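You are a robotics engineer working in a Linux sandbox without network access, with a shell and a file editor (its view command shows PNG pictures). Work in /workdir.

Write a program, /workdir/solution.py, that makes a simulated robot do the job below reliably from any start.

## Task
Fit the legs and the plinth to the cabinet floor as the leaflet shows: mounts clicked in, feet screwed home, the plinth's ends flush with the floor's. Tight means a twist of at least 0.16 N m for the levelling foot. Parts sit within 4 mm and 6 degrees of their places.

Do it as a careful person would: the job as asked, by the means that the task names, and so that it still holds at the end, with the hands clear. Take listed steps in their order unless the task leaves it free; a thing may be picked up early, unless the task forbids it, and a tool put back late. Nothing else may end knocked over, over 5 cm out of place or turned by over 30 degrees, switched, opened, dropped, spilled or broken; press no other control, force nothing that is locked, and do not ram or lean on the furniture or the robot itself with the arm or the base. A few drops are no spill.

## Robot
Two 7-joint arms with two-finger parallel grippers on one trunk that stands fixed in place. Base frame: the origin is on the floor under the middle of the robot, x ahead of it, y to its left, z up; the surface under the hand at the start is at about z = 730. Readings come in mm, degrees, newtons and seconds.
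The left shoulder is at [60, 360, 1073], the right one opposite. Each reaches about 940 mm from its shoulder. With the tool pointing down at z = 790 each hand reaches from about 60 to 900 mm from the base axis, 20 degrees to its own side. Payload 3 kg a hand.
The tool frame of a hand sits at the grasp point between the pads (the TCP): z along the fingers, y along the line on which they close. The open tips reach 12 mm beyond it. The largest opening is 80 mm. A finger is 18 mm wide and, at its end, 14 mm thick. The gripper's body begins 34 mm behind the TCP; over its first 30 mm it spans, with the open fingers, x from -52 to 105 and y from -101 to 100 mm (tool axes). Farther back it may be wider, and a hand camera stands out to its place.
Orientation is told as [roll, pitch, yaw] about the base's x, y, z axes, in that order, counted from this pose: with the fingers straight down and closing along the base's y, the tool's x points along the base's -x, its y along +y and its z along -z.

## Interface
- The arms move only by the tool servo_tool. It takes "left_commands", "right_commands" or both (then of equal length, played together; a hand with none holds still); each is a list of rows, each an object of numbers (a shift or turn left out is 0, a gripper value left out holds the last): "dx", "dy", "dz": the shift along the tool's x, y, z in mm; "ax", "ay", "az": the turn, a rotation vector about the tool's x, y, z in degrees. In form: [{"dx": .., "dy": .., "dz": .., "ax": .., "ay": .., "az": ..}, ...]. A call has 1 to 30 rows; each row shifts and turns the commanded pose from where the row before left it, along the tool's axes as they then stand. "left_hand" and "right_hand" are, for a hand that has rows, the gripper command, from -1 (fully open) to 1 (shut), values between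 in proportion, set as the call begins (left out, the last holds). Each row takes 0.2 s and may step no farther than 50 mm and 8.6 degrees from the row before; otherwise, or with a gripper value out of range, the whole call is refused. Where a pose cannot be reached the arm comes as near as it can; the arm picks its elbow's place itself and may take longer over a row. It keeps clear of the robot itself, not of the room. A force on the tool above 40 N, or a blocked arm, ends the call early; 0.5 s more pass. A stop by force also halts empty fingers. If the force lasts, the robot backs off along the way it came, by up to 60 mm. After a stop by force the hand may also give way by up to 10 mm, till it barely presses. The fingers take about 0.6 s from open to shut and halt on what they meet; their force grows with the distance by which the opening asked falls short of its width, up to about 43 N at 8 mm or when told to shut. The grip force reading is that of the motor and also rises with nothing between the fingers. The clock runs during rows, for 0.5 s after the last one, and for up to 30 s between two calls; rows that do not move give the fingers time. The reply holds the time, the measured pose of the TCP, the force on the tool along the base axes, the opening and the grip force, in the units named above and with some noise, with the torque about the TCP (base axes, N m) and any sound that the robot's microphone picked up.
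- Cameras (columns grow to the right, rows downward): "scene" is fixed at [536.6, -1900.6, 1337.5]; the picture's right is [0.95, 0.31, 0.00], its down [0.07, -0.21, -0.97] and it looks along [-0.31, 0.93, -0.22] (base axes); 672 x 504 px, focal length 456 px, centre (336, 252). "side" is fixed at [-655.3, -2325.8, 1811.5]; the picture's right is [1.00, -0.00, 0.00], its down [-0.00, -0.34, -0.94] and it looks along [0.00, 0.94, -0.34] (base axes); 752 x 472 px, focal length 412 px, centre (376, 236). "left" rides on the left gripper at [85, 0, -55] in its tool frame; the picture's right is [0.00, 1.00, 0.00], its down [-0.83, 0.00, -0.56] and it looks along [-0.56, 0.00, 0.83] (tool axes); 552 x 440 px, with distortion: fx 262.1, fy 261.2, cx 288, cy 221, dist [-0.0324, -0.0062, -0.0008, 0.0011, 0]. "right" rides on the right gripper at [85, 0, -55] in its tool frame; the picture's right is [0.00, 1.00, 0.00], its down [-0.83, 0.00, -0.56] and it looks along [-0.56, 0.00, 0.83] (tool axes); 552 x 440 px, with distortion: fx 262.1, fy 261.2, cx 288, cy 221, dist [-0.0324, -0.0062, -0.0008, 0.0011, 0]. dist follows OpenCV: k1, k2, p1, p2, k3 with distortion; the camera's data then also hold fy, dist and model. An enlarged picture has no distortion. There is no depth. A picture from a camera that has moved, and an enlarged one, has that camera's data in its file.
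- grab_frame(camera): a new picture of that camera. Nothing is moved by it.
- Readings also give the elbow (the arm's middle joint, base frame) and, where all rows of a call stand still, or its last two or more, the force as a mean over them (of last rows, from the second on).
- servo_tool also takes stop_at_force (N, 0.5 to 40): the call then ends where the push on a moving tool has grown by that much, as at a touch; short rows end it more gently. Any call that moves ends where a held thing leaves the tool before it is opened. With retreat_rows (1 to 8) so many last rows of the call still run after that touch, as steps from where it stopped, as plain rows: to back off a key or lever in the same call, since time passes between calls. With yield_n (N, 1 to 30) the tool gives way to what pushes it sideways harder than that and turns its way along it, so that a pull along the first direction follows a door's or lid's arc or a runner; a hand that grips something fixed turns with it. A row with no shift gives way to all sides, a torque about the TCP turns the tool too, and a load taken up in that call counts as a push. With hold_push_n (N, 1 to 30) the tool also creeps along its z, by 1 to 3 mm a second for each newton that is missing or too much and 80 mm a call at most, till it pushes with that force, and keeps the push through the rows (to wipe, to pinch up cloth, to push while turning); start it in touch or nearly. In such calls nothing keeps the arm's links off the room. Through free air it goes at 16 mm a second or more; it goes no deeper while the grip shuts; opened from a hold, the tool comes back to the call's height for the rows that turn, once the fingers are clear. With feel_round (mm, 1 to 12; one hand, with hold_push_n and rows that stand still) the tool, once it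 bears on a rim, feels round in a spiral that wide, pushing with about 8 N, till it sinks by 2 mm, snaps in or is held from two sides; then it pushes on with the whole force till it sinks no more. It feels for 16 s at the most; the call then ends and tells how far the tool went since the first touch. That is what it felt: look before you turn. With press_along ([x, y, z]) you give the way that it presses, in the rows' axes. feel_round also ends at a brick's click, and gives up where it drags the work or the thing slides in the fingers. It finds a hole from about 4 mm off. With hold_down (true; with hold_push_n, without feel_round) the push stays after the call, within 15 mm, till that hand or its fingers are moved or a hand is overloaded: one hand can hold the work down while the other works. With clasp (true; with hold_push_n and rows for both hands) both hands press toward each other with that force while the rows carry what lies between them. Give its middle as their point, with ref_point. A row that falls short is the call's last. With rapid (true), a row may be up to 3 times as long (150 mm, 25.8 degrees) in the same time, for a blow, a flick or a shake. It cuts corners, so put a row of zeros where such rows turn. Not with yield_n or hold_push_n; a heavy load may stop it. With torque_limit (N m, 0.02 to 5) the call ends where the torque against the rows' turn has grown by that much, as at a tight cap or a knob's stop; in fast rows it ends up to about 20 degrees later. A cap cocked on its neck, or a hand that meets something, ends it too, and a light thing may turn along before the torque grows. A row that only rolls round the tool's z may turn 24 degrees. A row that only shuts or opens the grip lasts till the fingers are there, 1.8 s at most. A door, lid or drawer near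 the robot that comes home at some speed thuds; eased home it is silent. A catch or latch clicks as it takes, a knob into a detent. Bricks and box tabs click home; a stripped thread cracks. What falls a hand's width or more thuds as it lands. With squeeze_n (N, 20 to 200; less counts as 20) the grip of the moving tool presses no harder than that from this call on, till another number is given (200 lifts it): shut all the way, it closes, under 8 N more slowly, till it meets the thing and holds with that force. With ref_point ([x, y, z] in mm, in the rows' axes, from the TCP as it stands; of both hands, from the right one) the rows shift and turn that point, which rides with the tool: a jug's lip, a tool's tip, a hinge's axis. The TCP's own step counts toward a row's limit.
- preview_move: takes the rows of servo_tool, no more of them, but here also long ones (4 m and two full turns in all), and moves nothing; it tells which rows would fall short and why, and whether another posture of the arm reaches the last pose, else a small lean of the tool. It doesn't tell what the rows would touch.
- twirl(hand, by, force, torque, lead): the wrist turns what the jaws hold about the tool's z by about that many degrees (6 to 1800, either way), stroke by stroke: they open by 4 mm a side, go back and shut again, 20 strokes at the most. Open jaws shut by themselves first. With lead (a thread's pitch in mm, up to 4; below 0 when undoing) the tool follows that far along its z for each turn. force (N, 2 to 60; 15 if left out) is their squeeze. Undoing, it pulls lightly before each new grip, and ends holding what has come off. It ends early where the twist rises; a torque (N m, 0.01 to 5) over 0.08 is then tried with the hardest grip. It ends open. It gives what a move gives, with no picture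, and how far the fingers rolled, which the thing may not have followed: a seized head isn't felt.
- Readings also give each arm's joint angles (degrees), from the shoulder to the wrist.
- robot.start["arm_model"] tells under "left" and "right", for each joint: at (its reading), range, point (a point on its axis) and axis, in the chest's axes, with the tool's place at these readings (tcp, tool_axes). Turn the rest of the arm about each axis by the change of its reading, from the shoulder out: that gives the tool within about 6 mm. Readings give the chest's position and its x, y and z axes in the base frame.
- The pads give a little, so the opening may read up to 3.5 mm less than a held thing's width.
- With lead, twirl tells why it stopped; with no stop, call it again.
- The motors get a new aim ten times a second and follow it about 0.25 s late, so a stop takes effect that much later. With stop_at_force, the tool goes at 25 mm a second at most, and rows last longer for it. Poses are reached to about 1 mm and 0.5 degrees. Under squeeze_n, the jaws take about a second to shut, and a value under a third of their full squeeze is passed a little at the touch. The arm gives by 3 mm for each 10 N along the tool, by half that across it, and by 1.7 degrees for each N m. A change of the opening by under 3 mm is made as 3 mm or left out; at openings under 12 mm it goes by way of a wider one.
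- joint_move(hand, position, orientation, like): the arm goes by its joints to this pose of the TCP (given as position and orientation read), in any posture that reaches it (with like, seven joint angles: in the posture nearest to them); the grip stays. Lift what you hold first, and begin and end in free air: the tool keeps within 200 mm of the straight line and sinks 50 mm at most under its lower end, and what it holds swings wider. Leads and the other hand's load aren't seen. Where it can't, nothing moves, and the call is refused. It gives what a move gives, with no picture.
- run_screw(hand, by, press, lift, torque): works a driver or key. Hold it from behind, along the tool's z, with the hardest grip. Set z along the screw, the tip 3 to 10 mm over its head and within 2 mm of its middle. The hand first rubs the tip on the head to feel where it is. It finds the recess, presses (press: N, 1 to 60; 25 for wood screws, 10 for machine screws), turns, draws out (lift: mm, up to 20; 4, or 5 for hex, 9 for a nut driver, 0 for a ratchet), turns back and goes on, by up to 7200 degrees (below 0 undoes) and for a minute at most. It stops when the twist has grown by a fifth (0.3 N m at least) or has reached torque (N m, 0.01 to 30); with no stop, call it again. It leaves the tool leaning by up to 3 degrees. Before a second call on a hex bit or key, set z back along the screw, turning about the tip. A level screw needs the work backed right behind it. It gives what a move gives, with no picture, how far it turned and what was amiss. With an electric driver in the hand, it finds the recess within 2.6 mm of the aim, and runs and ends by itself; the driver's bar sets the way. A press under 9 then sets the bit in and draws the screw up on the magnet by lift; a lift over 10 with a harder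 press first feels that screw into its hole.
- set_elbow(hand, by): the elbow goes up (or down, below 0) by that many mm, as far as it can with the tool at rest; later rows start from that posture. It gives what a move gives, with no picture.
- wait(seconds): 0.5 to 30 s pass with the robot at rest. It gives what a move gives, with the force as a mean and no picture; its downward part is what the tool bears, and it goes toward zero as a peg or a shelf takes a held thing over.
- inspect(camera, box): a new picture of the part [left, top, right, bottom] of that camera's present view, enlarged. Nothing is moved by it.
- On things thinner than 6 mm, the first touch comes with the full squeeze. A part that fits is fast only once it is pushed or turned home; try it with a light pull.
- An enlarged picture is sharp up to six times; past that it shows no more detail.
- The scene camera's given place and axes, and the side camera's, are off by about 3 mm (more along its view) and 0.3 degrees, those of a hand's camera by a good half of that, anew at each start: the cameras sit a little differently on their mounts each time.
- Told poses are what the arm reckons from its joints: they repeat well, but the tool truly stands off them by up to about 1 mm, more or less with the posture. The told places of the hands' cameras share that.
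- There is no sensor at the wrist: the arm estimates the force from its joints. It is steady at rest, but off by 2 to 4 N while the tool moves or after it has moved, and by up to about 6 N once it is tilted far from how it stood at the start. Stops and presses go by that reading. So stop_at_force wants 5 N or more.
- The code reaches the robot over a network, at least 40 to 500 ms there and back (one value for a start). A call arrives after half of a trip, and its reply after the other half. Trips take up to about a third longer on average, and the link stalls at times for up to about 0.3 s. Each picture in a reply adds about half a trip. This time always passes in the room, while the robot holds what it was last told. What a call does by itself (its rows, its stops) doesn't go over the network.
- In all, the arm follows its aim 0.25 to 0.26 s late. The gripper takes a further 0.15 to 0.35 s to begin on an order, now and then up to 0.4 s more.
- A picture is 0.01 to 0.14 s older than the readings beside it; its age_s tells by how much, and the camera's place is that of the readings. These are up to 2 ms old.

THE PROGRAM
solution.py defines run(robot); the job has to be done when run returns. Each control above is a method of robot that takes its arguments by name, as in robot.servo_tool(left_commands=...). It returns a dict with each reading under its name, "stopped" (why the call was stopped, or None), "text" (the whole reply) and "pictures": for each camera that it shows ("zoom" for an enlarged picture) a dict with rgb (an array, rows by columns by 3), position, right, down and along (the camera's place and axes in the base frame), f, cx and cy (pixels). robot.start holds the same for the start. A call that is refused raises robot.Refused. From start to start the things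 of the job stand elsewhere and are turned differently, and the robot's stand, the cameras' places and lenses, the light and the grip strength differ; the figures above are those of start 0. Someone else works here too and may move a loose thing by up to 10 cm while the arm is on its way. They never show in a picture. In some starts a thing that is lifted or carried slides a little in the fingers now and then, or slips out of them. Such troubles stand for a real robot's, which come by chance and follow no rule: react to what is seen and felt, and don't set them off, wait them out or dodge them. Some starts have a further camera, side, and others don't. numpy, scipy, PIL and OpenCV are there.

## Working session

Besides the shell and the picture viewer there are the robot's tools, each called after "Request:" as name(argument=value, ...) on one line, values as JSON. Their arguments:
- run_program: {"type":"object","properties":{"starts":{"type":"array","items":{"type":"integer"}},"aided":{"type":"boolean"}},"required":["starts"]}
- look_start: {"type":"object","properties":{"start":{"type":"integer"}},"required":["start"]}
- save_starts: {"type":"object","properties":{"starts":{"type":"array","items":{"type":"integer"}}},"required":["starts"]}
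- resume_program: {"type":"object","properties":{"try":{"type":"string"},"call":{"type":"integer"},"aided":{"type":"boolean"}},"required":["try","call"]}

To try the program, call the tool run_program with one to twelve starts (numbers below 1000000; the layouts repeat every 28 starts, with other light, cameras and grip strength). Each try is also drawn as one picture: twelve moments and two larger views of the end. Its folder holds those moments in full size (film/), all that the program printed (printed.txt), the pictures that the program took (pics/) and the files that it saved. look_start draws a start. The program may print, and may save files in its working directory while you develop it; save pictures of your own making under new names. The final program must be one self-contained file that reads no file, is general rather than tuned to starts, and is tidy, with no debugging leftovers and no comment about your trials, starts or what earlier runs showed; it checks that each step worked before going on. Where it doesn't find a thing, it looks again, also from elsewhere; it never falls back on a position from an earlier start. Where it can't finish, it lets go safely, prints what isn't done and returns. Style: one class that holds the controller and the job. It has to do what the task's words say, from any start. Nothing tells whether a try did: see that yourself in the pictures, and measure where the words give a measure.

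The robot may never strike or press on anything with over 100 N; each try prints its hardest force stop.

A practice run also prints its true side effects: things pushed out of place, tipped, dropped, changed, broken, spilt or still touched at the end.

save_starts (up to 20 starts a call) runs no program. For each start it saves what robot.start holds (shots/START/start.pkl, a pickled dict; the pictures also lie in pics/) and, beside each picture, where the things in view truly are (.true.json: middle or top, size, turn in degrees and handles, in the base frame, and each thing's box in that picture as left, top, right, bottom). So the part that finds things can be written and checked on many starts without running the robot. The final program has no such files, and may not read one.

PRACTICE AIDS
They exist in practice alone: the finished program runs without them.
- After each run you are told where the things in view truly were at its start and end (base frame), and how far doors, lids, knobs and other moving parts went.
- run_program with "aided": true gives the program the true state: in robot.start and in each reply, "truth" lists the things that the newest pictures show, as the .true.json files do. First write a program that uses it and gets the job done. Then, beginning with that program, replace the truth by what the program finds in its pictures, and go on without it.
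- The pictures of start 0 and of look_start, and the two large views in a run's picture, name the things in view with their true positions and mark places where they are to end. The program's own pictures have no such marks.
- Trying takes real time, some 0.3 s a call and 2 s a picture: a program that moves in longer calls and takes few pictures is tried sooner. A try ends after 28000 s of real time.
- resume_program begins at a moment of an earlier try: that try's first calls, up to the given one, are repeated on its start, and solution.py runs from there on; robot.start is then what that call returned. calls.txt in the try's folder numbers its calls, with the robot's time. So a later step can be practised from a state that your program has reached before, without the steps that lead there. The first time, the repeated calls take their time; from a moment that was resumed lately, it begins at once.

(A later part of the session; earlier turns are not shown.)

```bash
cd /workdir && sed -n 1,420p dev/p5_ctrl.py
```

```text
# ---------------------------------------------------------------- the job

CRUISE = TABLE + 220
PARKED = {hand: tool_pose([330, 560 * SIDE[hand], 1120], -80 * SIDE[hand]) for hand in HANDS}
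SURVEY = [(480, 450, 70, False), (480, 150, 70, False), (725, 150, 100, True), (725, 450, 100, True)]

# How each part is fitted: what it goes on, how high over that its home is and in which yaws, how far above home it
# meets the rim and how far below the rim it counts as in, the push that it needs and how far the tool may slant.
FITS = {
    "mount": Record(on="floor", height=0, yaws=(90, 270), rim=10.6, bite=3.5, push=30, slant=16),
    "clip": Record(on="mount", height=PLATE, yaws=(180,), rim=21, bite=3.5, push=30, slant=16),
    "leg": Record(on="mount", height=PLATE, yaws=range(0, 360, 90), rim=21, bite=5, push=8, slant=16),
    "foot": Record(on="leg", height=LEG_LENGTH, yaws=range(0, 360, 15), rim=13, bite=1.7, push=6, slant=1),
}
# How many degrees each part may be turned in the fingers, about the tool's axes.
PLAY = {"mount": (1.5, 5, 2), "clip": (0.05, 5, 0.05), "leg": (0.5, 5, 6), "foot": (0.5, 5, 0.01)}
FOOT_TWIST, FOOT_PITCH = 0.25, 3
STIFFNESS = 2.4  # N for each mm that the arm's aim lies under a tool that bears on something
SPREAD = 0.11  # mm that the tool gives away from the shoulder for each N that it presses down with


class Fitter:
    """Drives the two arms and does the job. A step that goes wrong raises RuntimeError and is tried afresh."""

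    def __init__(self, robot):
        self.robot = robot
        self.reading = robot.start
        chest = np.array(robot.start["chest position"], float)
        self.shoulder = {hand: chest + robot.start["arm_model"][hand]["point"][0] for hand in HANDS}
        self.wide = {hand: make_view(robot.start["pictures"][hand]) for hand in HANDS}
        self.aim = {hand: self.tool(hand) for hand in HANDS}
        self.hand = "left"
        self.floor = self.plinth = self.stand = self.held = None
        self.fixtures, self.loose, self.doubts, self.setbacks, self.sounds = [], [], [], [], ""
        self.fitted, self.pushed_from, self.clip_looks = [{} for _ in SEATS], [], []
        self.sweeps, self.vantage, self.empty, self.upset = 0, None, [], True

    # ------------------------------------------------------------ moving the working hand

    def command(self, name, **arguments):
        """Calls a control, listens and returns why it was stopped. After a pop, any mount may have come loose."""
        self.reading = getattr(self.robot, name)(**arguments)
        sounds = str(self.reading.get("heard", ""))
        self.sounds += sounds
        for stack in self.fitted:
            if "pop" in sounds and "mount" in stack:
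                stack["mount"].fast = False
        dbg_reply(self, name, arguments)  #DBG
        return self.reading["stopped"]

    def tool(self, hand=None):
        hand = hand or self.hand
        angles = Rotation.from_euler("xyz", self.reading[hand + "_orientation"], degrees=True)
        return pose(angles.as_matrix() @ DOWN, self.reading[hand + "_position"])

    def gap(self, hand=None):
        return self.reading[(hand or self.hand) + "_finger_gap"]

    def force(self):
        return np.array(self.reading[self.hand + "_ft_force"])

    def wrist_midway(self, hand, point):
        """The tool's yaw at a point when the wrist is midway between its stops."""
        return heading(point - self.shoulder[hand]) - 45 * SIDE[hand]

    def wrist_yaw(self, hand, tool):
        """The tool's yaw, counted the way round that the wrist can turn, and the angle left to the wrist's stops."""
        midway = self.wrist_midway(hand, tool[:3, 3])
        off = wrapped(yaw_and_tilt(tool)[0] - midway)
        return midway + off, 164 - abs(off)

    def path(self, goals, step=45.0, turn_step=7.5):
        """The poses on straight lines from the present aim through the goals."""
        poses = [self.aim[self.hand]]
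        for goal in goals:
            start = poses[-1]
            (yaw0, _), (yaw1, _) = self.wrist_yaw(self.hand, start), self.wrist_yaw(self.hand, goal)
            tilt0, tilt1 = yaw_and_tilt(start)[1], yaw_and_tilt(goal)[1]
            swing = wrapped(yaw1 - yaw0) if abs(wrapped(yaw1 - yaw0)) < 8 else yaw1 - yaw0
            degrees = np.hypot(swing, np.linalg.norm(tilt1 - tilt0))
            count = int(max(distance(start, goal) / step, degrees / turn_step)) + 1
            poses += [tool_pose(start[:3, 3] + share * (goal - start)[:3, 3], yaw0 + share * swing,
                                tilt0 + share * (tilt1 - tilt0)) for share in np.arange(1, count + 1) / count]
        return poses

    def rows(self, poses):
        """The steps from pose to pose. They are taken to a tenth only, so each makes up for the last's rounding."""
        rows, at = [], poses[0]
        for goal in poses[1:]:
            step = inverse(at) @ goal
            values = np.round(np.r_[step[:3, 3], turn_between(np.eye(4), step)], 1)
            rows.append(dict(zip(ROW_KEYS, values.tolist())))
            at = at @ pose(turn(values[3:], 1), values[:3])
        return {self.hand + "_commands": rows}

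    def servo(self, poses, opening=None, touching=False, **options):
        """Plays the poses and keeps track of the arm's aim, which rows count from; it is never told."""
        if opening is not None:
            options[self.hand + "_hand"] = float(np.clip(1 - opening / 40, -1, 1))
        stopped = self.command("servo_tool", **self.rows(poses), **options)
        tool = self.tool()
        aim = min(poses, key=lambda each: distance(each, tool)) if stopped else poses[-1]
        miss, twist = (tool - aim)[:3, 3], turn_between(aim, tool)
        if stopped or "hold_push_n" in options:
            sunk = self.force()[2] / STIFFNESS if self.force()[2] > 5 else 0
            aim = shifted(aim, miss * (np.abs(miss) > [4, 4, 0]) - sunk * Z)
        elif not touching:
            rotation = turn(twist, 1 if np.linalg.norm(twist) > 0.9 else 0.2) @ aim[:3, :3]
            aim = pose(rotation, aim[:3, 3] + miss * np.where(np.abs(miss) > 1.2, 1, 0.25))
        self.aim[self.hand] = aim
        return stopped

    def move(self, *goals, step=45.0, opening=None):
        """Goes through the poses in straight lines, and once more to the last if it has missed that."""
        for route in (goals, goals[-1:]):
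            poses = self.path(route, step)
            for first in range(0, len(poses) - 1, 30):
                stopped = self.servo(poses[first:first + 31], opening)
                if stopped or np.linalg.norm(self.force()) > 20:
                    self.setbacks.append(goals[-1])
                    raise RuntimeError(f"the hand met something: {stopped}")
            if distance(self.tool(), goals[-1]) < 2.5 and angle(self.tool(), goals[-1]) < 2:
                return
        if distance(self.tool(), goals[-1]) > 8 or angle(self.tool(), goals[-1]) > 5:
            self.setbacks.append(goals[-1])
            raise RuntimeError("the arm fell short")

    def rise(self, by, **options):
        self.move(shifted(self.aim[self.hand], by * Z), **options)

    def climb(self, height):
        """Goes straight up to a height, or as near to it as the arm can."""
        self.servo(self.path([shifted(self.aim[self.hand], max(height - self.tool()[2, 3], 0) * Z)], 20)[:31])

    def lower(self, goal, step=2.0):
        """Goes down till it touches; returns how far above the goal that is."""
        step = max(step, distance(self.aim[self.hand], goal) / 29)
        self.servo(self.path([goal], step), touching=True, stop_at_force=8)
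        return self.tool()[2, 3] - goal[2, 3]

    def bear_down(self, force):
        """Loads the tool. The joints give outward under a load, so the aim goes inward as it sinks."""
        touch = self.aim[self.hand]
        inward = unit((self.shoulder[self.hand] - touch[:3, 3]) * [1, 1, 0])
        loaded = shifted(touch, min(force, 22) * (SPREAD * inward - Z / STIFFNESS))
        self.servo(self.path([loaded, loaded], 1.2), touching=True)

    def press(self, force, rows=8, beyond=0.0):
        """Pushes straight down with a force; aiming some mm beyond that gives more than can be asked for."""
        aim = self.aim[self.hand]
        self.servo([aim] * (rows + 1), hold_push_n=force, press_along=(-aim[2, :3]).tolist())
        if beyond:
            self.servo(self.path([shifted(self.aim[self.hand], -beyond * Z)] * 4, 1), touching=True)

    def ease(self):
        """Takes the load off the tool."""
        self.servo(self.path([pose(self.aim[self.hand][:3, :3], self.tool()[:3, 3])], 5), touching=True)

    def set_fingers(self, opening):
        self.servo([self.aim[self.hand]] * 7, opening, touching=True)

    def hover(self, goal, within):
        """Comes straight down to a pose. A sideways step ends up to half a mm off, so it tries till one ends right."""
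        for attempt in range(30):
            self.move(shifted(goal, turn(Z, 137 * attempt) @ [2.5, 0, 4]), shifted(goal, 4 * Z), goal, step=3)
            if apart(goal[:3, 3], self.tool()[:3, 3]) < within + 0.005 * attempt:
                break
        dbg(f"  hover {attempt} miss {np.round((goal - self.tool())[:3, 3], 2)} {np.round(turn_between(self.tool(), goal), 2)}")  #DBG

    def load(self):
        """What the working hand holds."""
        return self.held if self.held and self.held.hand == self.hand else None

    def route(self, goal):
        """The corners of a free way up, over everything and on to above a pose, or None. A load is kept low."""
        hand, start, held = self.hand, self.aim[self.hand], self.load()
        if distance(start, goal) < 25 and angle(start, goal) < 20:
            return []
        room, gap = self.floor and self.room(), held.width + 10 if held else 80
        low = [(height, None) for height in np.arange(TABLE + 60, CRUISE, 20) if held]
        for height, depth in low + list(product((CRUISE, CRUISE + 110), (None, 470))):
            route = [shifted(end, max(height - end[2, 3], 0) * Z) for end in (start, goal)]
            if depth:
                route[1:1] = [tool_pose([depth, *end[1:3, 3]], yaw_and_tilt(end)[0]) for end in route]
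            poses = self.path(route, 20)[len(self.path(route[:1], 20)) - (height < CRUISE):]
            poses = [shifted(tool, -18 * Z * (height < CRUISE)) for tool in poses]
            if room and any(self.crowding(room, hand, tool, gap, held) > MARGINS[8] for tool in poses):
                continue
            text = self.robot.preview_move(**self.rows(self.path(route + [goal], 150, 25)[:31]))["text"]
            if "short" not in text:
                if held: dbg(f"  carry {held.kind} z {route[0][2, 3]:.0f} {route[-1][2, 3]:.0f} over {apart(start[:3, 3], goal[:3, 3]):.0f}")  #DBG
                return route
            dbg(f"  route {ps(goal)} {text[:300]}")  #DBG
        self.setbacks.append(goal)
        return None

    def go_over(self, goal, opening=None):
        """Takes the hand over everything and slowly down to a pose. False if there is no way."""
        route = self.route(goal)
        if route:
            self.move(*route, step=30 if self.load() else 45, opening=opening)
        if route is not None and not (route and distance(route[-1], goal) < 0.1):
            self.move(goal, step=14, opening=opening)
        return route is not None

    def drift(self):
        """How many degrees the shoulder has turned away from the wrist. With use, it drifts round to its stop."""
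        way = wrist_centre(self.tool(), self.shoulder[self.hand]) - self.shoulder[self.hand]
        return self.reading[self.hand + "_joint angles"][0] + SIDE[self.hand] * heading(way)

    def park(self):
        """Takes the empty hand out of the way. False if it can't get there.

        If the shoulder has drifted, or no straight way is left, the arm goes by its joints into its natural posture.
        """
        hand, place = self.hand, PARKED[self.hand][:3, 3]
        parked = distance(self.aim[hand], PARKED[hand]) < 30 or self.go_over(PARKED[hand], 80)
        if not parked:
            self.climb(place[2])
        if not parked or abs(self.drift()) > 22:
            dbg(f"unwind {hand} {parked} {self.drift():.0f} {np.round(self.reading[hand + '_joint angles'])}")  #DBG
            natural = [-SIDE[hand] * heading(place - self.shoulder[hand]), -40, 0, 148, 0, 72, -110]
            with suppress(self.robot.Refused):
                self.command("joint_move", hand=hand, position=place.tolist(),
                             orientation=[0, 0, yaw_and_tilt(PARKED[hand])[0]], like=natural)
                self.aim[hand] = self.tool()
            dbg(f"   now {self.drift():.0f} {np.round(self.reading[hand + '_joint angles'])} {self.reading['stopped']}")  #DBG
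        return distance(self.tool(), PARKED[hand]) < 30

    def work_with(self, hand):
        """Parks the other hand and makes this one the working one. False if the other can't get out of the way."""
        self.hand = OTHER[hand]
        if self.park():
            self.hand = hand
        return self.hand == hand

    def travel(self, hand, goal, opening=None):
        """Takes a hand to a pose. An empty one that finds no way, or drifts far, goes again by way of its park."""
        far = min(distance(self.aim[hand], goal), distance(self.aim[hand], PARKED[hand])) > 100
        arrived = self.work_with(hand) and self.go_over(goal, opening)
        if self.hand == hand and not self.load() and (not arrived or far and abs(self.drift()) > 75) and self.park():
            dbg(f"by way of the park to {ps(goal)}")  #DBG
            arrived = self.go_over(goal, opening)
        if not arrived:
            raise RuntimeError("no free way for the hand")

    # ------------------------------------------------------------ looking

    def look(self, target=None, span=None, hand=None):
        """A picture by a hand's camera: the whole, or enlarged to that span round a target."""
        hand = hand or self.hand
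        if target is None:
            view = make_view(self.robot.grab_frame(camera=hand)["pictures"][hand])
        else:
            wide = self.wide[hand]
            wide.pose = self.tool(hand) @ CAMERA
            depth = max(apply(inverse(wide.pose), target)[2], 40)
            size = np.clip(span * wide.lens[1, 1] / depth / wide.size[1], 1 / 6, 1) * wide.size
            corner = np.clip(project(wide, target)[0] - size / 2, 0, wide.size - size)
            box = [int(round(value)) for value in (*corner, *(corner + size))]
            view = make_view(self.robot.inspect(camera=hand, box=box)["pictures"]["zoom"])
        view.blockers = [(box_body(np.vstack([finger_boxes(self.gap(each)), PALM_BOXES[:1]])), self.tool(each))
                         for each in sorted({hand, self.hand})]
        return view

    def sweep(self, vantage=None):
        """Pictures of the whole table by both hands, from a given vantage or from a new one."""
        if vantage is None:
            vantage, self.sweeps = self.sweeps, self.sweeps + 1
        shift = (turn(Z, 137 * vantage) @ X * [35, 55, 0] - 12 * X) * (vantage > 0)
        views = []
        for hand in sorted(HANDS, key=lambda hand: hand != self.hand):
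            for x, y, slope, facing_back in SURVEY:
                self.travel(hand, viewpoint([x, y * SIDE[hand], TABLE] + shift, 450, slope, 0, facing_back), 80)
                views.append(self.look())
        return views

    def survey(self):
        """Finds all things on the table. Parts that have strayed show against the pictures of the first survey."""
        views = self.sweep(self.vantage)
        if not self.floor:
            self.find_fixtures(views)
            self.vantage = self.sweeps - 1
        before, self.loose = self.loose, []
        if self.empty:
            self.mark_news(views)
            self.loose = [thing for thing in before if thing.studied and shows_as_new(views, thing)]
        unsure = self.find_loose(views, before)
        while self.empty and self.missing() and self.find_stray(views):
            pass
        self.confirm(unsure)
        if self.missing():
            self.confirm(self.find_loose(self.sweep(), before))
        self.empty = self.empty or [emptied(view, self.loose) for view in views]
        dbg_things(self)  #DBG
        for thing in self.loose[:]:
            self.adopt(thing)

    def missing(self):
        """How many parts of each kind aren't accounted for."""
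        kinds = [thing.kind for thing in self.loose + self.assembly()]
        return {kind: count - kinds.count(kind) for kind, count in NEEDED.items() if count > kinds.count(kind)}

    def find_loose(self, views, before):
        """Notes the missing parts that plainly lie on the table, a board or the floor, and returns the unsure finds."""
        bare = zone(middle(self.floor), -75, 75, -135, 135)
        for thing in self.assembly():
            bare &= ~footprint(corners(thing), 8)
        grounds = [(self.workplace() & ~footprint(corners(self.floor), 18), TABLE + 1, None), (bare, FLOOR_TOP, None)]
        for board in self.fixtures[1:]:
            under = footprint(corners(board))
            grounds += [(under, TABLE + 7, 1), (under, corners(board)[:, 2].max(), None)]
        covers, unsure = placed([self.plinth, self.fixtures[0]] + self.assembly() + self.loose), []
        for thing in find_parts(views, self.missing(), grounds, covers, self.doubts):
            same = [old for old in before if old.kind == thing.kind and abs(lean(old.pose) - lean(thing.pose)) < 15
                    and apart(middle(old), middle(thing)) < 6]
            plain = same or thing.score > (0.22 if self.empty else 0.17) and lean(thing.pose) < 45
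            if not plain or any(apart(spot, middle(thing)) < 25 for _, spot in self.doubts):
                unsure.append(thing)
            elif self.lacks(thing):
                self.loose.append((same + [thing])[0])
        return unsure

    def lacks(self, thing, clear=17):
        """Whether a part of this kind is missing and no known part is nearer to this one than that."""
        return thing.kind in self.missing() and all(
            np.linalg.norm(middle(thing) - middle(other)) > clear for other in self.loose + self.assembly())

    def confirm(self, things):
        """Studies the likeliest of these finds for as long as parts are missing."""
        things = (thing for thing in things if self.lacks(thing, 30))
        for thing in islice(things, sum(self.missing().values()) + 2):
            if self.study(thing) and self.lacks(thing):
                self.loose.append(thing)

    def mark_news(self, views):
        """Marks what the views show as new, apart from the parts that are accounted for."""
        for view in views:
            news = novelty(view, min(self.empty, key=lambda empty: distance(empty.pose, view.pose)))
            screened = silhouette(view, placed([self.plinth, self.fixtures[0]]), 2)
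            view.news = np.where(screened, news.clip(0), news)
            view.news *= clear_pixels(view, placed(self.loose + self.assembly()))

    def find_stray(self, views):
        """Looks for one missing part, however it lies, where the pictures show something new. True if it is found."""
        self.mark_news(views)
        things = [stray(views, kind, spot) for spot in new_spots(views, self.workplace(460)) for kind in self.missing()]
        dbg(f"strays {[(t.kind, round(t.score), np.round(middle(t)).tolist(), round(lean(t.pose))) for t in things]}")  #DBG
        dbg_stray(self, views, things)  #DBG
        for thing in sorted(things, key=lambda thing: -thing.score)[:3]:
            if thing.score > 150 and self.study(thing) and self.lacks(thing):
                self.loose.append(thing)
                return True
        return False

    def study(self, thing):
        """Fits a part's pose, whatever it is, in close pictures from two or four sides. False if it isn't there."""
        spot, room, options, best = middle(thing), self.room(extra=[thing]), [], (None, 0)
        points = spot + 14 * np.array(list(product((-1, 1), repeat=3)))
        others = [self.plinth, self.fixtures[0]] + self.loose + self.assembly()
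        blockers = placed(other for other in others if other is not thing)
        ground = height_maps(middle(self.floor), self.holders() + placed([self.floor, self.plinth]))[0]
        for hand, slope, bearing in product(HANDS, (45, 60, 75, 90), range(0, 360, 30)):
            tool = viewpoint(spot, 270, slope, bearing + 11 * len(self.doubts))
            if self.strain(hand, tool) < np.inf and self.crowding(room, hand, tool, 80) == 0:
                covered = blocked(Record(pose=tool @ CAMERA, blockers=blockers), points).mean()
                options.append(Record(hand=hand, tool=tool, ray=(tool @ CAMERA)[:3, 2], cost=10 * covered))
        for _ in range(2):
            views = list(islice(self.close_views(options, spot, blockers + placed([self.floor])), 2))
            if len(views) == 2:
                best = max(best, free_fit(views, thing.kind, spot, ground), key=lambda fit: fit[1])
                for view in views: dbg_fit(view, "study", thing.kind, best[0] if best[1] else thing.pose, best[1], thing.pose)  #DBG
            if not 0.4 < best[1] < 0.7:
                break
            spot = apply(best[0], SHAPES[thing.kind].middle) if best[1] > 0.52 else spot
        if best[1] < (0.58 if thing.kind == "foot" else 0.52):
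            self.doubts.append((thing.kind, middle(thing)))
            return False
        thing.pose, thing.studied, thing.pegs_known = uprighted(thing.kind, best[0]), True, False
        return True

    def close_views(self, options, spot, blockers):
        """Pictures of a spot from the cheapest of these viewpoints, each from another side."""
        for _ in range(4 * bool(options)):
            best = min(options, key=lambda option: option.cost + self.strain(option.hand, option.tool)
                       + 2 * (option.hand != self.hand) + 0.005 * angle(option.tool, self.tool()))
            if self.work_with(best.hand) and self.go_over(best.tool, 80):
                for option in options:
                    option.cost += 20 * max(option.ray @ best.ray - 0.75, 0)
                view = self.look(spot, 130)
                view.blockers += blockers
                yield view

    def adopt(self, thing):
        """Takes a clip or foot that has fallen onto its seat for fitted: it may have caught and mustn't be pulled."""
        for seat in {"clip": FRONT, "foot": range(len(SEATS))}.get(thing.kind, ()):
            stack, home = self.fitted[seat], self.homes(thing.kind, seat)[0]
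            on_seat = apart(home[:3, 3], thing.pose[:3, 3]) < 7 and abs(home[2, 3] + 12 - thing.pose[2, 3]) < 18
            right_way = lean(thing.pose) < 12 and (thing.kind == "foot" or angle(home, thing.pose) < 20)
            plan = on_seat and right_way and list(stack)[-1:] == [FITS[thing.kind].on] and self.plan(thing, [], 16)
            if plan:
                thing.grip, thing.hand, thing.width = inverse(plan.tool) @ thing.pose, plan.hand, plan.width
                thing.pose, thing.stack, stack[thing.kind] = home, stack, thing
                thing.fast, thing.seen, thing.tries = thing.kind == "clip", False, 0
                self.loose = [other for other in self.loose if other is not thing]

    def workplace(self, front=380):
        """The cells of the table round the floor; its edge lies a little farther to the front."""
        return zone(middle(self.floor), -front, 385, -560, 560) & ~footprint(corners(self.fixtures[0]), 10)

    def find_fixtures(self, views):
        """Finds the floor, the leaflet, the plinth and the boards that hold parts."""
        layer = edge_layers(views, [])
        floor = find_fixture(layer, views, "floor", zone((0, 0), 350, 900, -450, 450), FLOOR_TOP - 8)
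        leaflet = floor and find_fixture(layer, views, "leaflet", zone(middle(floor), 150, 400, -600, 600), TABLE + 2)
        area = floor and zone(middle(floor), -300, 300, -300, 300) & ~footprint(corners(floor), 20)
        stand = leaflet and find_fixture(layer, views, "stand", area, TABLE)
        if not stand:
```

```bash
cd /workdir && sed -n 420,790p dev/p5_ctrl.py
```

```text
        if not stand:
            raise RuntimeError("the floor, the leaflet or the plinth wasn't seen")
        area = zone(middle(floor), -380, 385, -560, 560) & ~footprint(corners(floor), 30)
        area &= ~footprint(corners(leaflet), 10)
        boards = [find_fixture(layer, views, kind, area, TABLE) for kind in ("mount board", "leg board")]
        self.floor, self.stand = floor, stand.pose
        self.plinth = Record(kind="plinth", pose=stand.pose, in_clips=False, seen=False)
        self.fixtures = [leaflet] + [board for board in boards if board]
        for thing, height in zip([floor, *self.fixtures[1:]], (FLOOR_TOP, TABLE, TABLE)):
            thing.pose[2, 3] = height

    def examine(self, thing):
        """Fits a loose part's pose in an enlarged picture, trying all the ways that it may lie."""
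        kind, view, upright = thing.kind, self.look(middle(thing), 115), lean(thing.pose) < 5
        view.blockers += placed([other for other in self.standing() if other is not thing and other.kind != "leaflet"])
        spins = range(-45, 45, 15) if kind == "leg" else (0,)
        starts = [turned(thing.pose @ pose(turn(Z, spin)), turn(Z, yaw), SHAPES[kind].middle)
                  for spin in spins for yaw in (0, 5, -5, 10, -10)]
        at, score = best_fit([view], kind, starts, [0.5, 0.5, 10, 4, 4, 1.5] if upright else [8, 8, 10, 4, 4, 2])
        dbg_fit(view, "examine", kind, at, score, thing.pose)  #DBG
        if score < SURE[kind]:
            level = corners(thing)[:, 2].min()
            starts = [resting(kind, turn(Z, yaw) @ rotation, middle(thing), level)
                      for rotation, period, step, _ in RESTS[kind] for yaw in np.arange(0, period, step)]
            other = best_fit([view], kind, starts, [6, 6, 12, 7, 7, 1.5], tries=24)
            dbg_fit(view, "examine-all", kind, *other, thing.pose)  #DBG
            if other[1] > score + 0.08:
                (at, score), thing.pegs_known = other, False
        if score < SEEN[kind]:
            self.doubts.append((kind, middle(thing)))
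            self.setbacks.append(self.tool())
            self.loose = [other for other in self.loose if other is not thing]
            raise RuntimeError(f"a {kind} isn't where it was")
        thing.pose = uprighted(kind, at)
        self.settle(thing, view)

    def settle(self, thing, view):
        """Takes the camera's error of depth out of a part's pose: it rests on the table or a board, or in a hole."""
        ground = height_maps(middle(self.floor), placed([self.floor] + self.fixtures[1:]))[0][cells(middle(thing))][0]
        levels = np.array([TABLE] if ground == TABLE else [TABLE + 7 * (lean(thing.pose) < 5), ground])
        misses = levels - corners(thing)[:, 2].min()
        miss, ray = misses[np.abs(misses).argmin()], middle(thing) - view.pose[:3, 3]
        if abs(miss) < 4.5:
            thing.pose = shifted(thing.pose, miss * ray / ray[2])

    def see_held(self, view=None):
        """Fits the held part's pose in the hand; it may have slid or turned."""
        held, tool = self.held, self.tool()
        view = view or self.look(apply(tool @ held.grip, SHAPES[held.kind].middle), 125)
        spins = (0, 15, -15, 30, -30, 45) if held.kind == "leg" else (0,)
        skews = [0 * X] if held.firm else [0 * X, X, -X, Z, -Z]
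        starts = [tool @ pose(turn(Y, swing) @ turn(skew, SKEW)) @ held.grip @ pose(turn(Z, spin))
                  for swing in (0, 4, -4, 9, -9, 16, -16, 25, -25) for spin in spins for skew in skews]
        slack = [*(PLAY[held.kind] if held.firm else (6, 6, 6)), 4, 1.5, 4]
        at, score = best_fit([view], held.kind, starts, slack, tool[:3, :3], 0.88, 12)
        dbg_fit(view, "held", held.kind, at, score, starts[0])  #DBG
        if score < SEEN[held.kind]:
            raise RuntimeError(f"the {held.kind} isn't in the hand as it should be")
        held.grip = inverse(tool) @ at

    def showings(self):
        """Poses, the lowest first, in which the parked hand's camera sees the held mount side on."""
        held, other, room = self.held, OTHER[self.hand], self.room()
        eye, ahead = (PARKED[other] @ CAMERA)[:3, 3], turn(Z, -70 * SIDE[other]) @ X
        for height, away in product((85, 125, 180, 260), (560, 490, 630)):
            spot = np.r_[(eye + away * ahead)[:2], TABLE + height]
            tipped = turn(np.cross(ahead, Z), 4 - heading([away, eye[2] - spot[2]]))
            tools = [pose(tipped @ turn(Z, heading(ahead) + spin), spot) @ inverse(held.grip)
                     for spin in range(0, 360, 90)]
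            tools = [tool for tool in tools if self.strain(self.hand, tool) < 4
                     and self.crowding(room, self.hand, shifted(tool, -6 * Z), held.width + 10, held) == 0]
            if tools:
                yield min(tools, key=lambda tool: self.strain(self.hand, tool) + 0.01 * angle(tool, self.tool()))

    def see_pegs(self):
        """Tells which way the held mount's pegs run, which its own hand's camera can't see."""
        held = self.held
        for tool in islice(self.showings(), 5):
            if not self.go_over(tool):
                continue
            self.check_grip()
            expected = self.tool() @ held.grip
            view = self.look(expected[:3, 3], 100, OTHER[self.hand])
            starts = [expected @ pose(turn(Z, spin)) for spin in (0, 90)]
            at, score = best_fit([view], "mount", starts, [3, 3, 3, 5, 5, 5], enough=0.75)
            at = at if angle(at, expected) < 45 else at @ pose(turn(Z, -90))
            along, across = (edge_score([view], PEGS, at @ pose(turn(Z, spin))) for spin in (0, 90))
            dbg_fit(view, f"pegs {along:.2f} {across:.2f}", "mount", at @ pose(turn(Z, 90 * (across > along))), score, expected)  #DBG
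            if abs(along - across) > 0.25 and max(along, across) > 0.45:
                held.grip, held.pegs_known = held.grip @ pose(turn(Z, 90 * (across > along))), True
                return
        raise RuntimeError("the mount's pegs weren't seen")

    # ------------------------------------------------------------ planning

    def assembly(self):
        return [thing for seat in self.fitted for thing in seat.values()]

    def standing(self):
        things = [self.floor, self.plinth] + self.fixtures + self.loose + self.assembly()
        return [thing for thing in things if thing is not self.held]

    def holders(self):
        return [(JIG, self.floor.pose), (RAILS, self.stand)]

    def room(self, without=(), extra=()):
        things = [thing for thing in self.standing() if not any(thing is other for other in without)]
        return height_maps(middle(self.floor), placed(things + list(extra)) + self.holders())

    def crowding(self, room, hand, tool, gap, held=None):
        points = [arm_points(tool, self.shoulder[hand]) - 2 * Z, apply(tool, finger_points(min(gap, 80)))]
        if held:
            points.append(apply(tool @ held.grip, SHAPES[held.kind].skin))
        return crowding(room, np.vstack(points))

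    def strain(self, hand, tool):
        """The cost of a pose for the arm: endless out of reach, and raised where things went wrong before."""
        reach = wrist_centre(tool, self.shoulder[hand]) - self.shoulder[hand]
        stretch = np.linalg.norm(reach)
        spare = self.wrist_yaw(hand, tool)[1] if 255 < stretch < 716 and np.hypot(*reach[:2]) > 222 else 0
        bend = spare and wrist_bend(tool, reach)
        if spare < 10 or bend > 30:
            return np.inf
        setbacks = sum(apart(tool[:3, 3], other[:3, 3]) < 40 and angle(tool, other) < 25 for other in self.setbacks)
        across_chest = max(300 - tool[0, 3] - SIDE[hand] * tool[1, 3], 0)
        return (max(stretch - 680, 0) / 25 + max(330 - stretch, 0) / 50 + max(90 - spare, 0) / 100 + across_chest / 50
                + max(bend - 12, 0) / 8 + 0.02 * (180 - lean(tool)) + 1.5 * setbacks)

    def placing(self, room, hand, grip, width, targets, like=None):
        """The cost and the best of the target poses for a part that the hand holds with this grip."""
        tools = np.array(targets) @ inverse(grip)
        above = np.flatnonzero(headroom(tools) > 3)
        tools, targets = tools[above], [targets[index] for index in above]
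        costs = [self.strain(hand, tool) for tool in tools]
        if like is not None:
            costs = [cost + 0.03 * angle(like, tool) + 0.02 * distance(like, tool) for cost, tool in zip(costs, tools)]
        best = np.inf, None
        for index in np.argsort(costs):
            if costs[index] >= best[0]:
                break
            cost = costs[index] + self.crowding(room, hand, tools[index], width + 10)
            best = min(best, (cost, targets[index]), key=lambda option: option[0])
        return best

    def holds(self, room, hand, grasp):
        """The poses near a grasp at which the hand has room to come down, with their costs and the opening for that."""
        for x, z in grasp.spots:
            tool = grasp.tool @ pose(position=(-x, 0, -z))
            if self.strain(hand, tool) == np.inf or self.crowding(room, hand, tool, grasp.width + 8) == np.inf:
                continue
            way = [shifted(tool, out * grasp.back) for out in ((0, 20, 40, 60) if grasp.back[2] < 0.998 else (0,))]
            cost, opening = min((extra + max(self.crowding(room, hand, each, opening) for each in way), opening)
                                for opening, extra in ((grasp.width + 14, 0), (grasp.width + 8, 3)))
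            yield cost + 0.02 * (x * x + z * z), tool, opening

    def plan(self, thing, targets, most_slant, like=None, room=None):
        """The best way to grip a part so that it can be put in one of the target poses, or None."""
        room, options = room or self.room([thing]), []
        moves = np.array(targets or [thing.pose]) @ inverse(thing.pose)
        usable = [grasp for grasp in grasps(thing, most_slant) if headroom(moves @ grasp.tool).max() > -6]
        for grasp, hand in product(usable, HANDS):
            strain = self.strain(hand, grasp.tool @ pose(position=-10 * Z))
            if strain == np.inf and most_slant is None:
                strain = 2 + self.strain(hand, shifted(grasp.tool, 14 * unit(self.shoulder[hand] - grasp.tool[:3, 3])))
            change = 0.3 * (hand != self.hand) + (0 if like is None else 0.03 * angle(like, grasp.tool))
            options.append((grasp.cost + strain + change, hand, grasp))
        best, least, since = None, np.inf, 0
        for cost, hand, grasp in sorted(options, key=lambda option: option[0]):
            if cost >= least or since > 30:
                break
            for extra, tool, opening in self.holds(room, hand, grasp):
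                if cost + extra < least and grips_cleanly(thing, tool, grasp):
                    if targets:
                        extra += self.placing(room, hand, inverse(tool) @ thing.pose, grasp.width, targets)[0]
                    since += best is not None
                    if cost + extra < least:
                        least, best = cost + extra, Record(**{**vars(grasp), "cost": cost + extra, "tool": tool},
                                                           thing=thing, hand=hand, opening=opening)
        return best

    def free_spots(self, thing, hands):
        """Places on the open table, in easy reach of these hands, to set a part down."""
        free = ndimage.distance_transform_edt(self.room([thing])[0] <= TABLE) * CELL
        near = {hand: np.hypot(GRID_X[:, None] - at[0], GRID_Y - at[1]) for hand, at in self.shoulder.items()}
        easy = {hand: (away > 350) & (away < 740) for hand, away in near.items()}
        usable = zone(middle(self.floor), -325, 100, -510, 510) & (free > 45)
        usable &= np.any([easy[hand] for hand in hands], 0)
        worth = (np.minimum(free, 85) + 12 * (easy["left"] & easy["right"]) - 0.02 * np.abs(GRID_Y - middle(thing)[1])
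                 + 0.25 * np.minimum(GRID_X[:, None] - middle(self.floor)[0] + 325, 120)) * usable
        spots = []
        while len(spots) < 6 and worth.max() > 0:
            row, column = np.unravel_index(worth.argmax(), worth.shape)
            spots.append(np.array([GRID_X[row], GRID_Y[column]]))
            worth[np.hypot(GRID_X[:, None] - spots[-1][0], GRID_Y - spots[-1][1]) < 70] = 0
        return spots

    def homes(self, kind, seat):
        """The poses in which a part sits right on a seat."""
        fit, stack = FITS[kind], self.fitted[seat]
        if fit.on == "floor":
            base = apply(self.floor.pose, (*SEATS[seat], 0))
        else:
            base = (stack[fit.on].pose if fit.on in stack else self.homes(fit.on, seat)[0])[:3, 3]
        return [pose(self.floor.pose[:3, :3] @ turn(Z, yaw), base + fit.height * Z) for yaw in fit.yaws]

    # ------------------------------------------------------------ handling parts

    def check_grip(self):
        if not max(self.held.width - 10, 4.5) < self.gap() < self.held.width + 4:
            self.setbacks.append(self.tool())
            raise RuntimeError(f"the {self.held.kind} isn't between the fingers")

    def pick(self, plan, targets, most_slant):
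        """Looks at a part from close by and takes it up. False if the look leaves no way to take it."""
        thing = plan.thing
        for _ in range(3):
            dbg_plan(plan)  #DBG
            self.travel(plan.hand, shifted(plan.tool, 65 * plan.back), 80)
            self.examine(thing)
            before, plan = plan, self.plan(thing, targets, most_slant, like=plan.tool)
            if not plan:
                return False
            if plan.hand == before.hand and angle(plan.tool, before.tool) < 25:
                break
        self.take(plan)
        return True

    def grip(self, plan):
        """Comes down round a thing and shuts the fingers on it."""
        thing = plan.thing
        self.travel(plan.hand, shifted(plan.tool, 65 * plan.back), plan.opening)
        above = max(corners(thing)[:, 2].max() - plan.tool[2, 3] + 22, 30)
        self.move(shifted(plan.tool, above * plan.back), step=10)
        if self.lower(plan.tool, step=5) > 1.5:
            if self.lower(plan.tool, step=5) > 5:
                self.setbacks.append(plan.tool)
                raise RuntimeError(f"the fingers met something on the way to a {thing.kind}")
            self.ease()
        self.set_fingers(0)
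        self.held, thing.grip = thing, inverse(plan.tool) @ thing.pose
        thing.width, thing.hand, thing.firm = plan.width, plan.hand, plan.firm
        self.check_grip()

    def take(self, plan):
        """Grips a loose thing and lifts it."""
        self.loose = [other for other in self.loose if other is not plan.thing]
        plan.thing.stack, plan.thing.studied = None, False
        self.grip(plan)
        self.rise(40, step=10)
        self.check_grip()

    def bring(self, targets, height, aside=0.0):
        """Carries the held part over the best of its target poses, which it returns.

        To clear the camera's view it stays aside by that much, or higher up where there is no room or reach for that.
        """
        held, room = self.held, self.room()
        like = self.tool() if min(apart(self.tool()[:3, 3], target[:3, 3]) for target in targets) < 70 else None
        target = self.placing(room, self.hand, held.grip, held.width, targets, like)[1]
        if target is None:
            raise RuntimeError(f"the hand has no room to put the {held.kind} in place")
        tool = target @ inverse(held.grip)
        stops = [shifted(tool, (height + 1.3 * (aside - away)) * Z - away * unit(tool[:3, 0] * [1, 1, 0]))
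                 for away in (aside, aside / 2, 0)]
        free = [stop for stop in stops if self.strain(self.hand, stop) < np.inf
                and self.crowding(room, self.hand, shifted(stop, -12 * Z), held.width + 10, held) <= MARGINS[4]]
        self.travel(self.hand, (free + stops[-1:])[0])
        self.check_grip()
        return target

    def release(self):
        """Opens the fingers and lifts them off."""
        self.ease()
        self.set_fingers(self.held.width + 10)
        self.held = None
        self.rise(65, step=15)

    def set_down(self, targets):
        """Sets the held part down on the table."""
        held = self.held
        self.bring(targets, 50)
        self.see_held()
        goal = self.bring(targets, 40) @ inverse(held.grip)
        self.move(shifted(goal, 8 * Z), step=10)
        self.lower(shifted(goal, -6 * Z))
        held.pose, held.moves = self.tool() @ held.grip, held.moves + 1
        self.loose.append(held)
        self.release()
        self.examine(held)

    def table_poses(self, thing, hands, rotations):
        return [resting(thing.kind, turn(Z, yaw) @ rotation, spot, TABLE)
                for spot in self.free_spots(thing, hands) for rotation in rotations for yaw in range(0, 360, 30)]

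    def fetch(self, thing, hands=HANDS):
        """Sets a part down in the clear, in reach of these hands and as upright as one move allows."""
        for rotations in straightenings(thing) if self.plan(thing, [], None) else []:
            targets = self.table_poses(thing, hands, rotations)
            plan = targets and self.plan(thing, targets, None)
            if plan:
                if self.pick(plan, targets, None):
                    self.set_down(targets)
                return True
        return False

    def plan_shove(self, thing):
        """The best straight move with shut fingers that takes a part toward the open and into reach, or None."""
        room, whole, workplace = self.room([thing]), self.room(), self.workplace()
        clutter, options = ndimage.uniform_filter(room[0], 55), []
        for bearing in range(0, 360, 30):
            way = turn(Z, bearing) @ X
            length = free_run(room, thing, way)
            end = middle(thing) + length * way
            if length >= 15 and workplace[cells(end + 30 * way)]:
                far = min(apart(end, shoulder) for shoulder in self.shoulder.values())
                returns = sum(apart(end, spot) < apart(middle(thing), spot) < 130 for spot in self.pushed_from)
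                outcome = clutter[cells(end)][0] / 3 + max(far - 740, 0) / 5 - length / 20 + 10 * returns
                options += [(outcome + cost + self.strain(hand, tool), hand, tool, run)
                            for cost, tool, run in shoves(thing, way, length) for hand in HANDS]
        for cost, hand, tool, run in sorted(options, key=lambda option: option[0]):
            if max(cost, self.strain(hand, shifted(tool, run))) < np.inf and all(
                    self.crowding(room if share or run[2] else whole, hand, shifted(tool, share * run), 0) < np.inf
                    for share in np.linspace(0, 1, 9)):
                return Record(hand=hand, tool=tool, end=shifted(tool, run))
        return None

    def shove(self, thing):
        """Pushes a part toward the open. False if there is no way to."""
        plan = self.plan_shove(thing)
        if plan:
            dbg(f"shove {thing.kind} {plan.hand} {ps(plan.tool)} -> {np.round(plan.end[:3, 3])}")  #DBG
            self.setbacks.append(plan.tool)
            self.pushed_from.append(middle(thing))
            self.travel(plan.hand, shifted(plan.tool, 65 * Z), 0)
            if any(self.lower(plan.tool, step=5) < 3 for _ in range(2)):
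                self.servo(self.path([plan.end], 3.5), touching=True, stop_at_force=14)
            self.loose, self.upset = [other for other in self.loose if other is not thing], True
        return bool(plan)

    def make_way(self, things, hands=HANDS):
        """Fetches one of these parts, or else a neighbour that is in the hand's way, or else pushes one free."""
        neighbours = [other for other in self.loose if other.moves < 2
                      and any(0 < apart(middle(other), middle(thing)) < 130 for thing in things)]
        options = [(thing, hands) for thing in things]
        options += [(thing, HANDS) for thing in things * (hands != HANDS) + neighbours]
        if any(self.fetch(*option) for option in sorted(options, key=lambda option: option[0].moves // 3)):
            return
        unstudied = [thing for thing in things if not thing.studied]
        if unstudied and not self.study(unstudied[0]):
            raise RuntimeError(f"a {unstudied[0].kind} isn't where it was")
        if not unstudied and not any(self.shove(thing) for thing in things):
            self.doubts += [(thing.kind, middle(thing)) for thing in things]
            for thing in things:
                thing.studied = False
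            raise RuntimeError("no part that is needed can be gripped")

    def recover(self):
        """Gets the hand clear and empty. A part that may have caught in its seat stays there; others are put down."""
        self.hand = self.held.hand if self.held else self.hand
        self.aim[self.hand] = shifted(self.tool(), -max(self.force()[2], 0) / STIFFNESS * Z)
        self.ease()
        held = self.held = self.held if self.gap() > 4 else None
        if held and held.stack is not None:
            held.stack[held.kind] = held
            self.lower(shifted(self.aim[self.hand], -10 * Z), 1)
        elif held:
            self.rise(30, step=10)
            held.pose = self.tool() @ held.grip
            if held is self.plinth:
                held.pose, held.in_clips, ends = self.stand, False, [held.taken]
            else:
```

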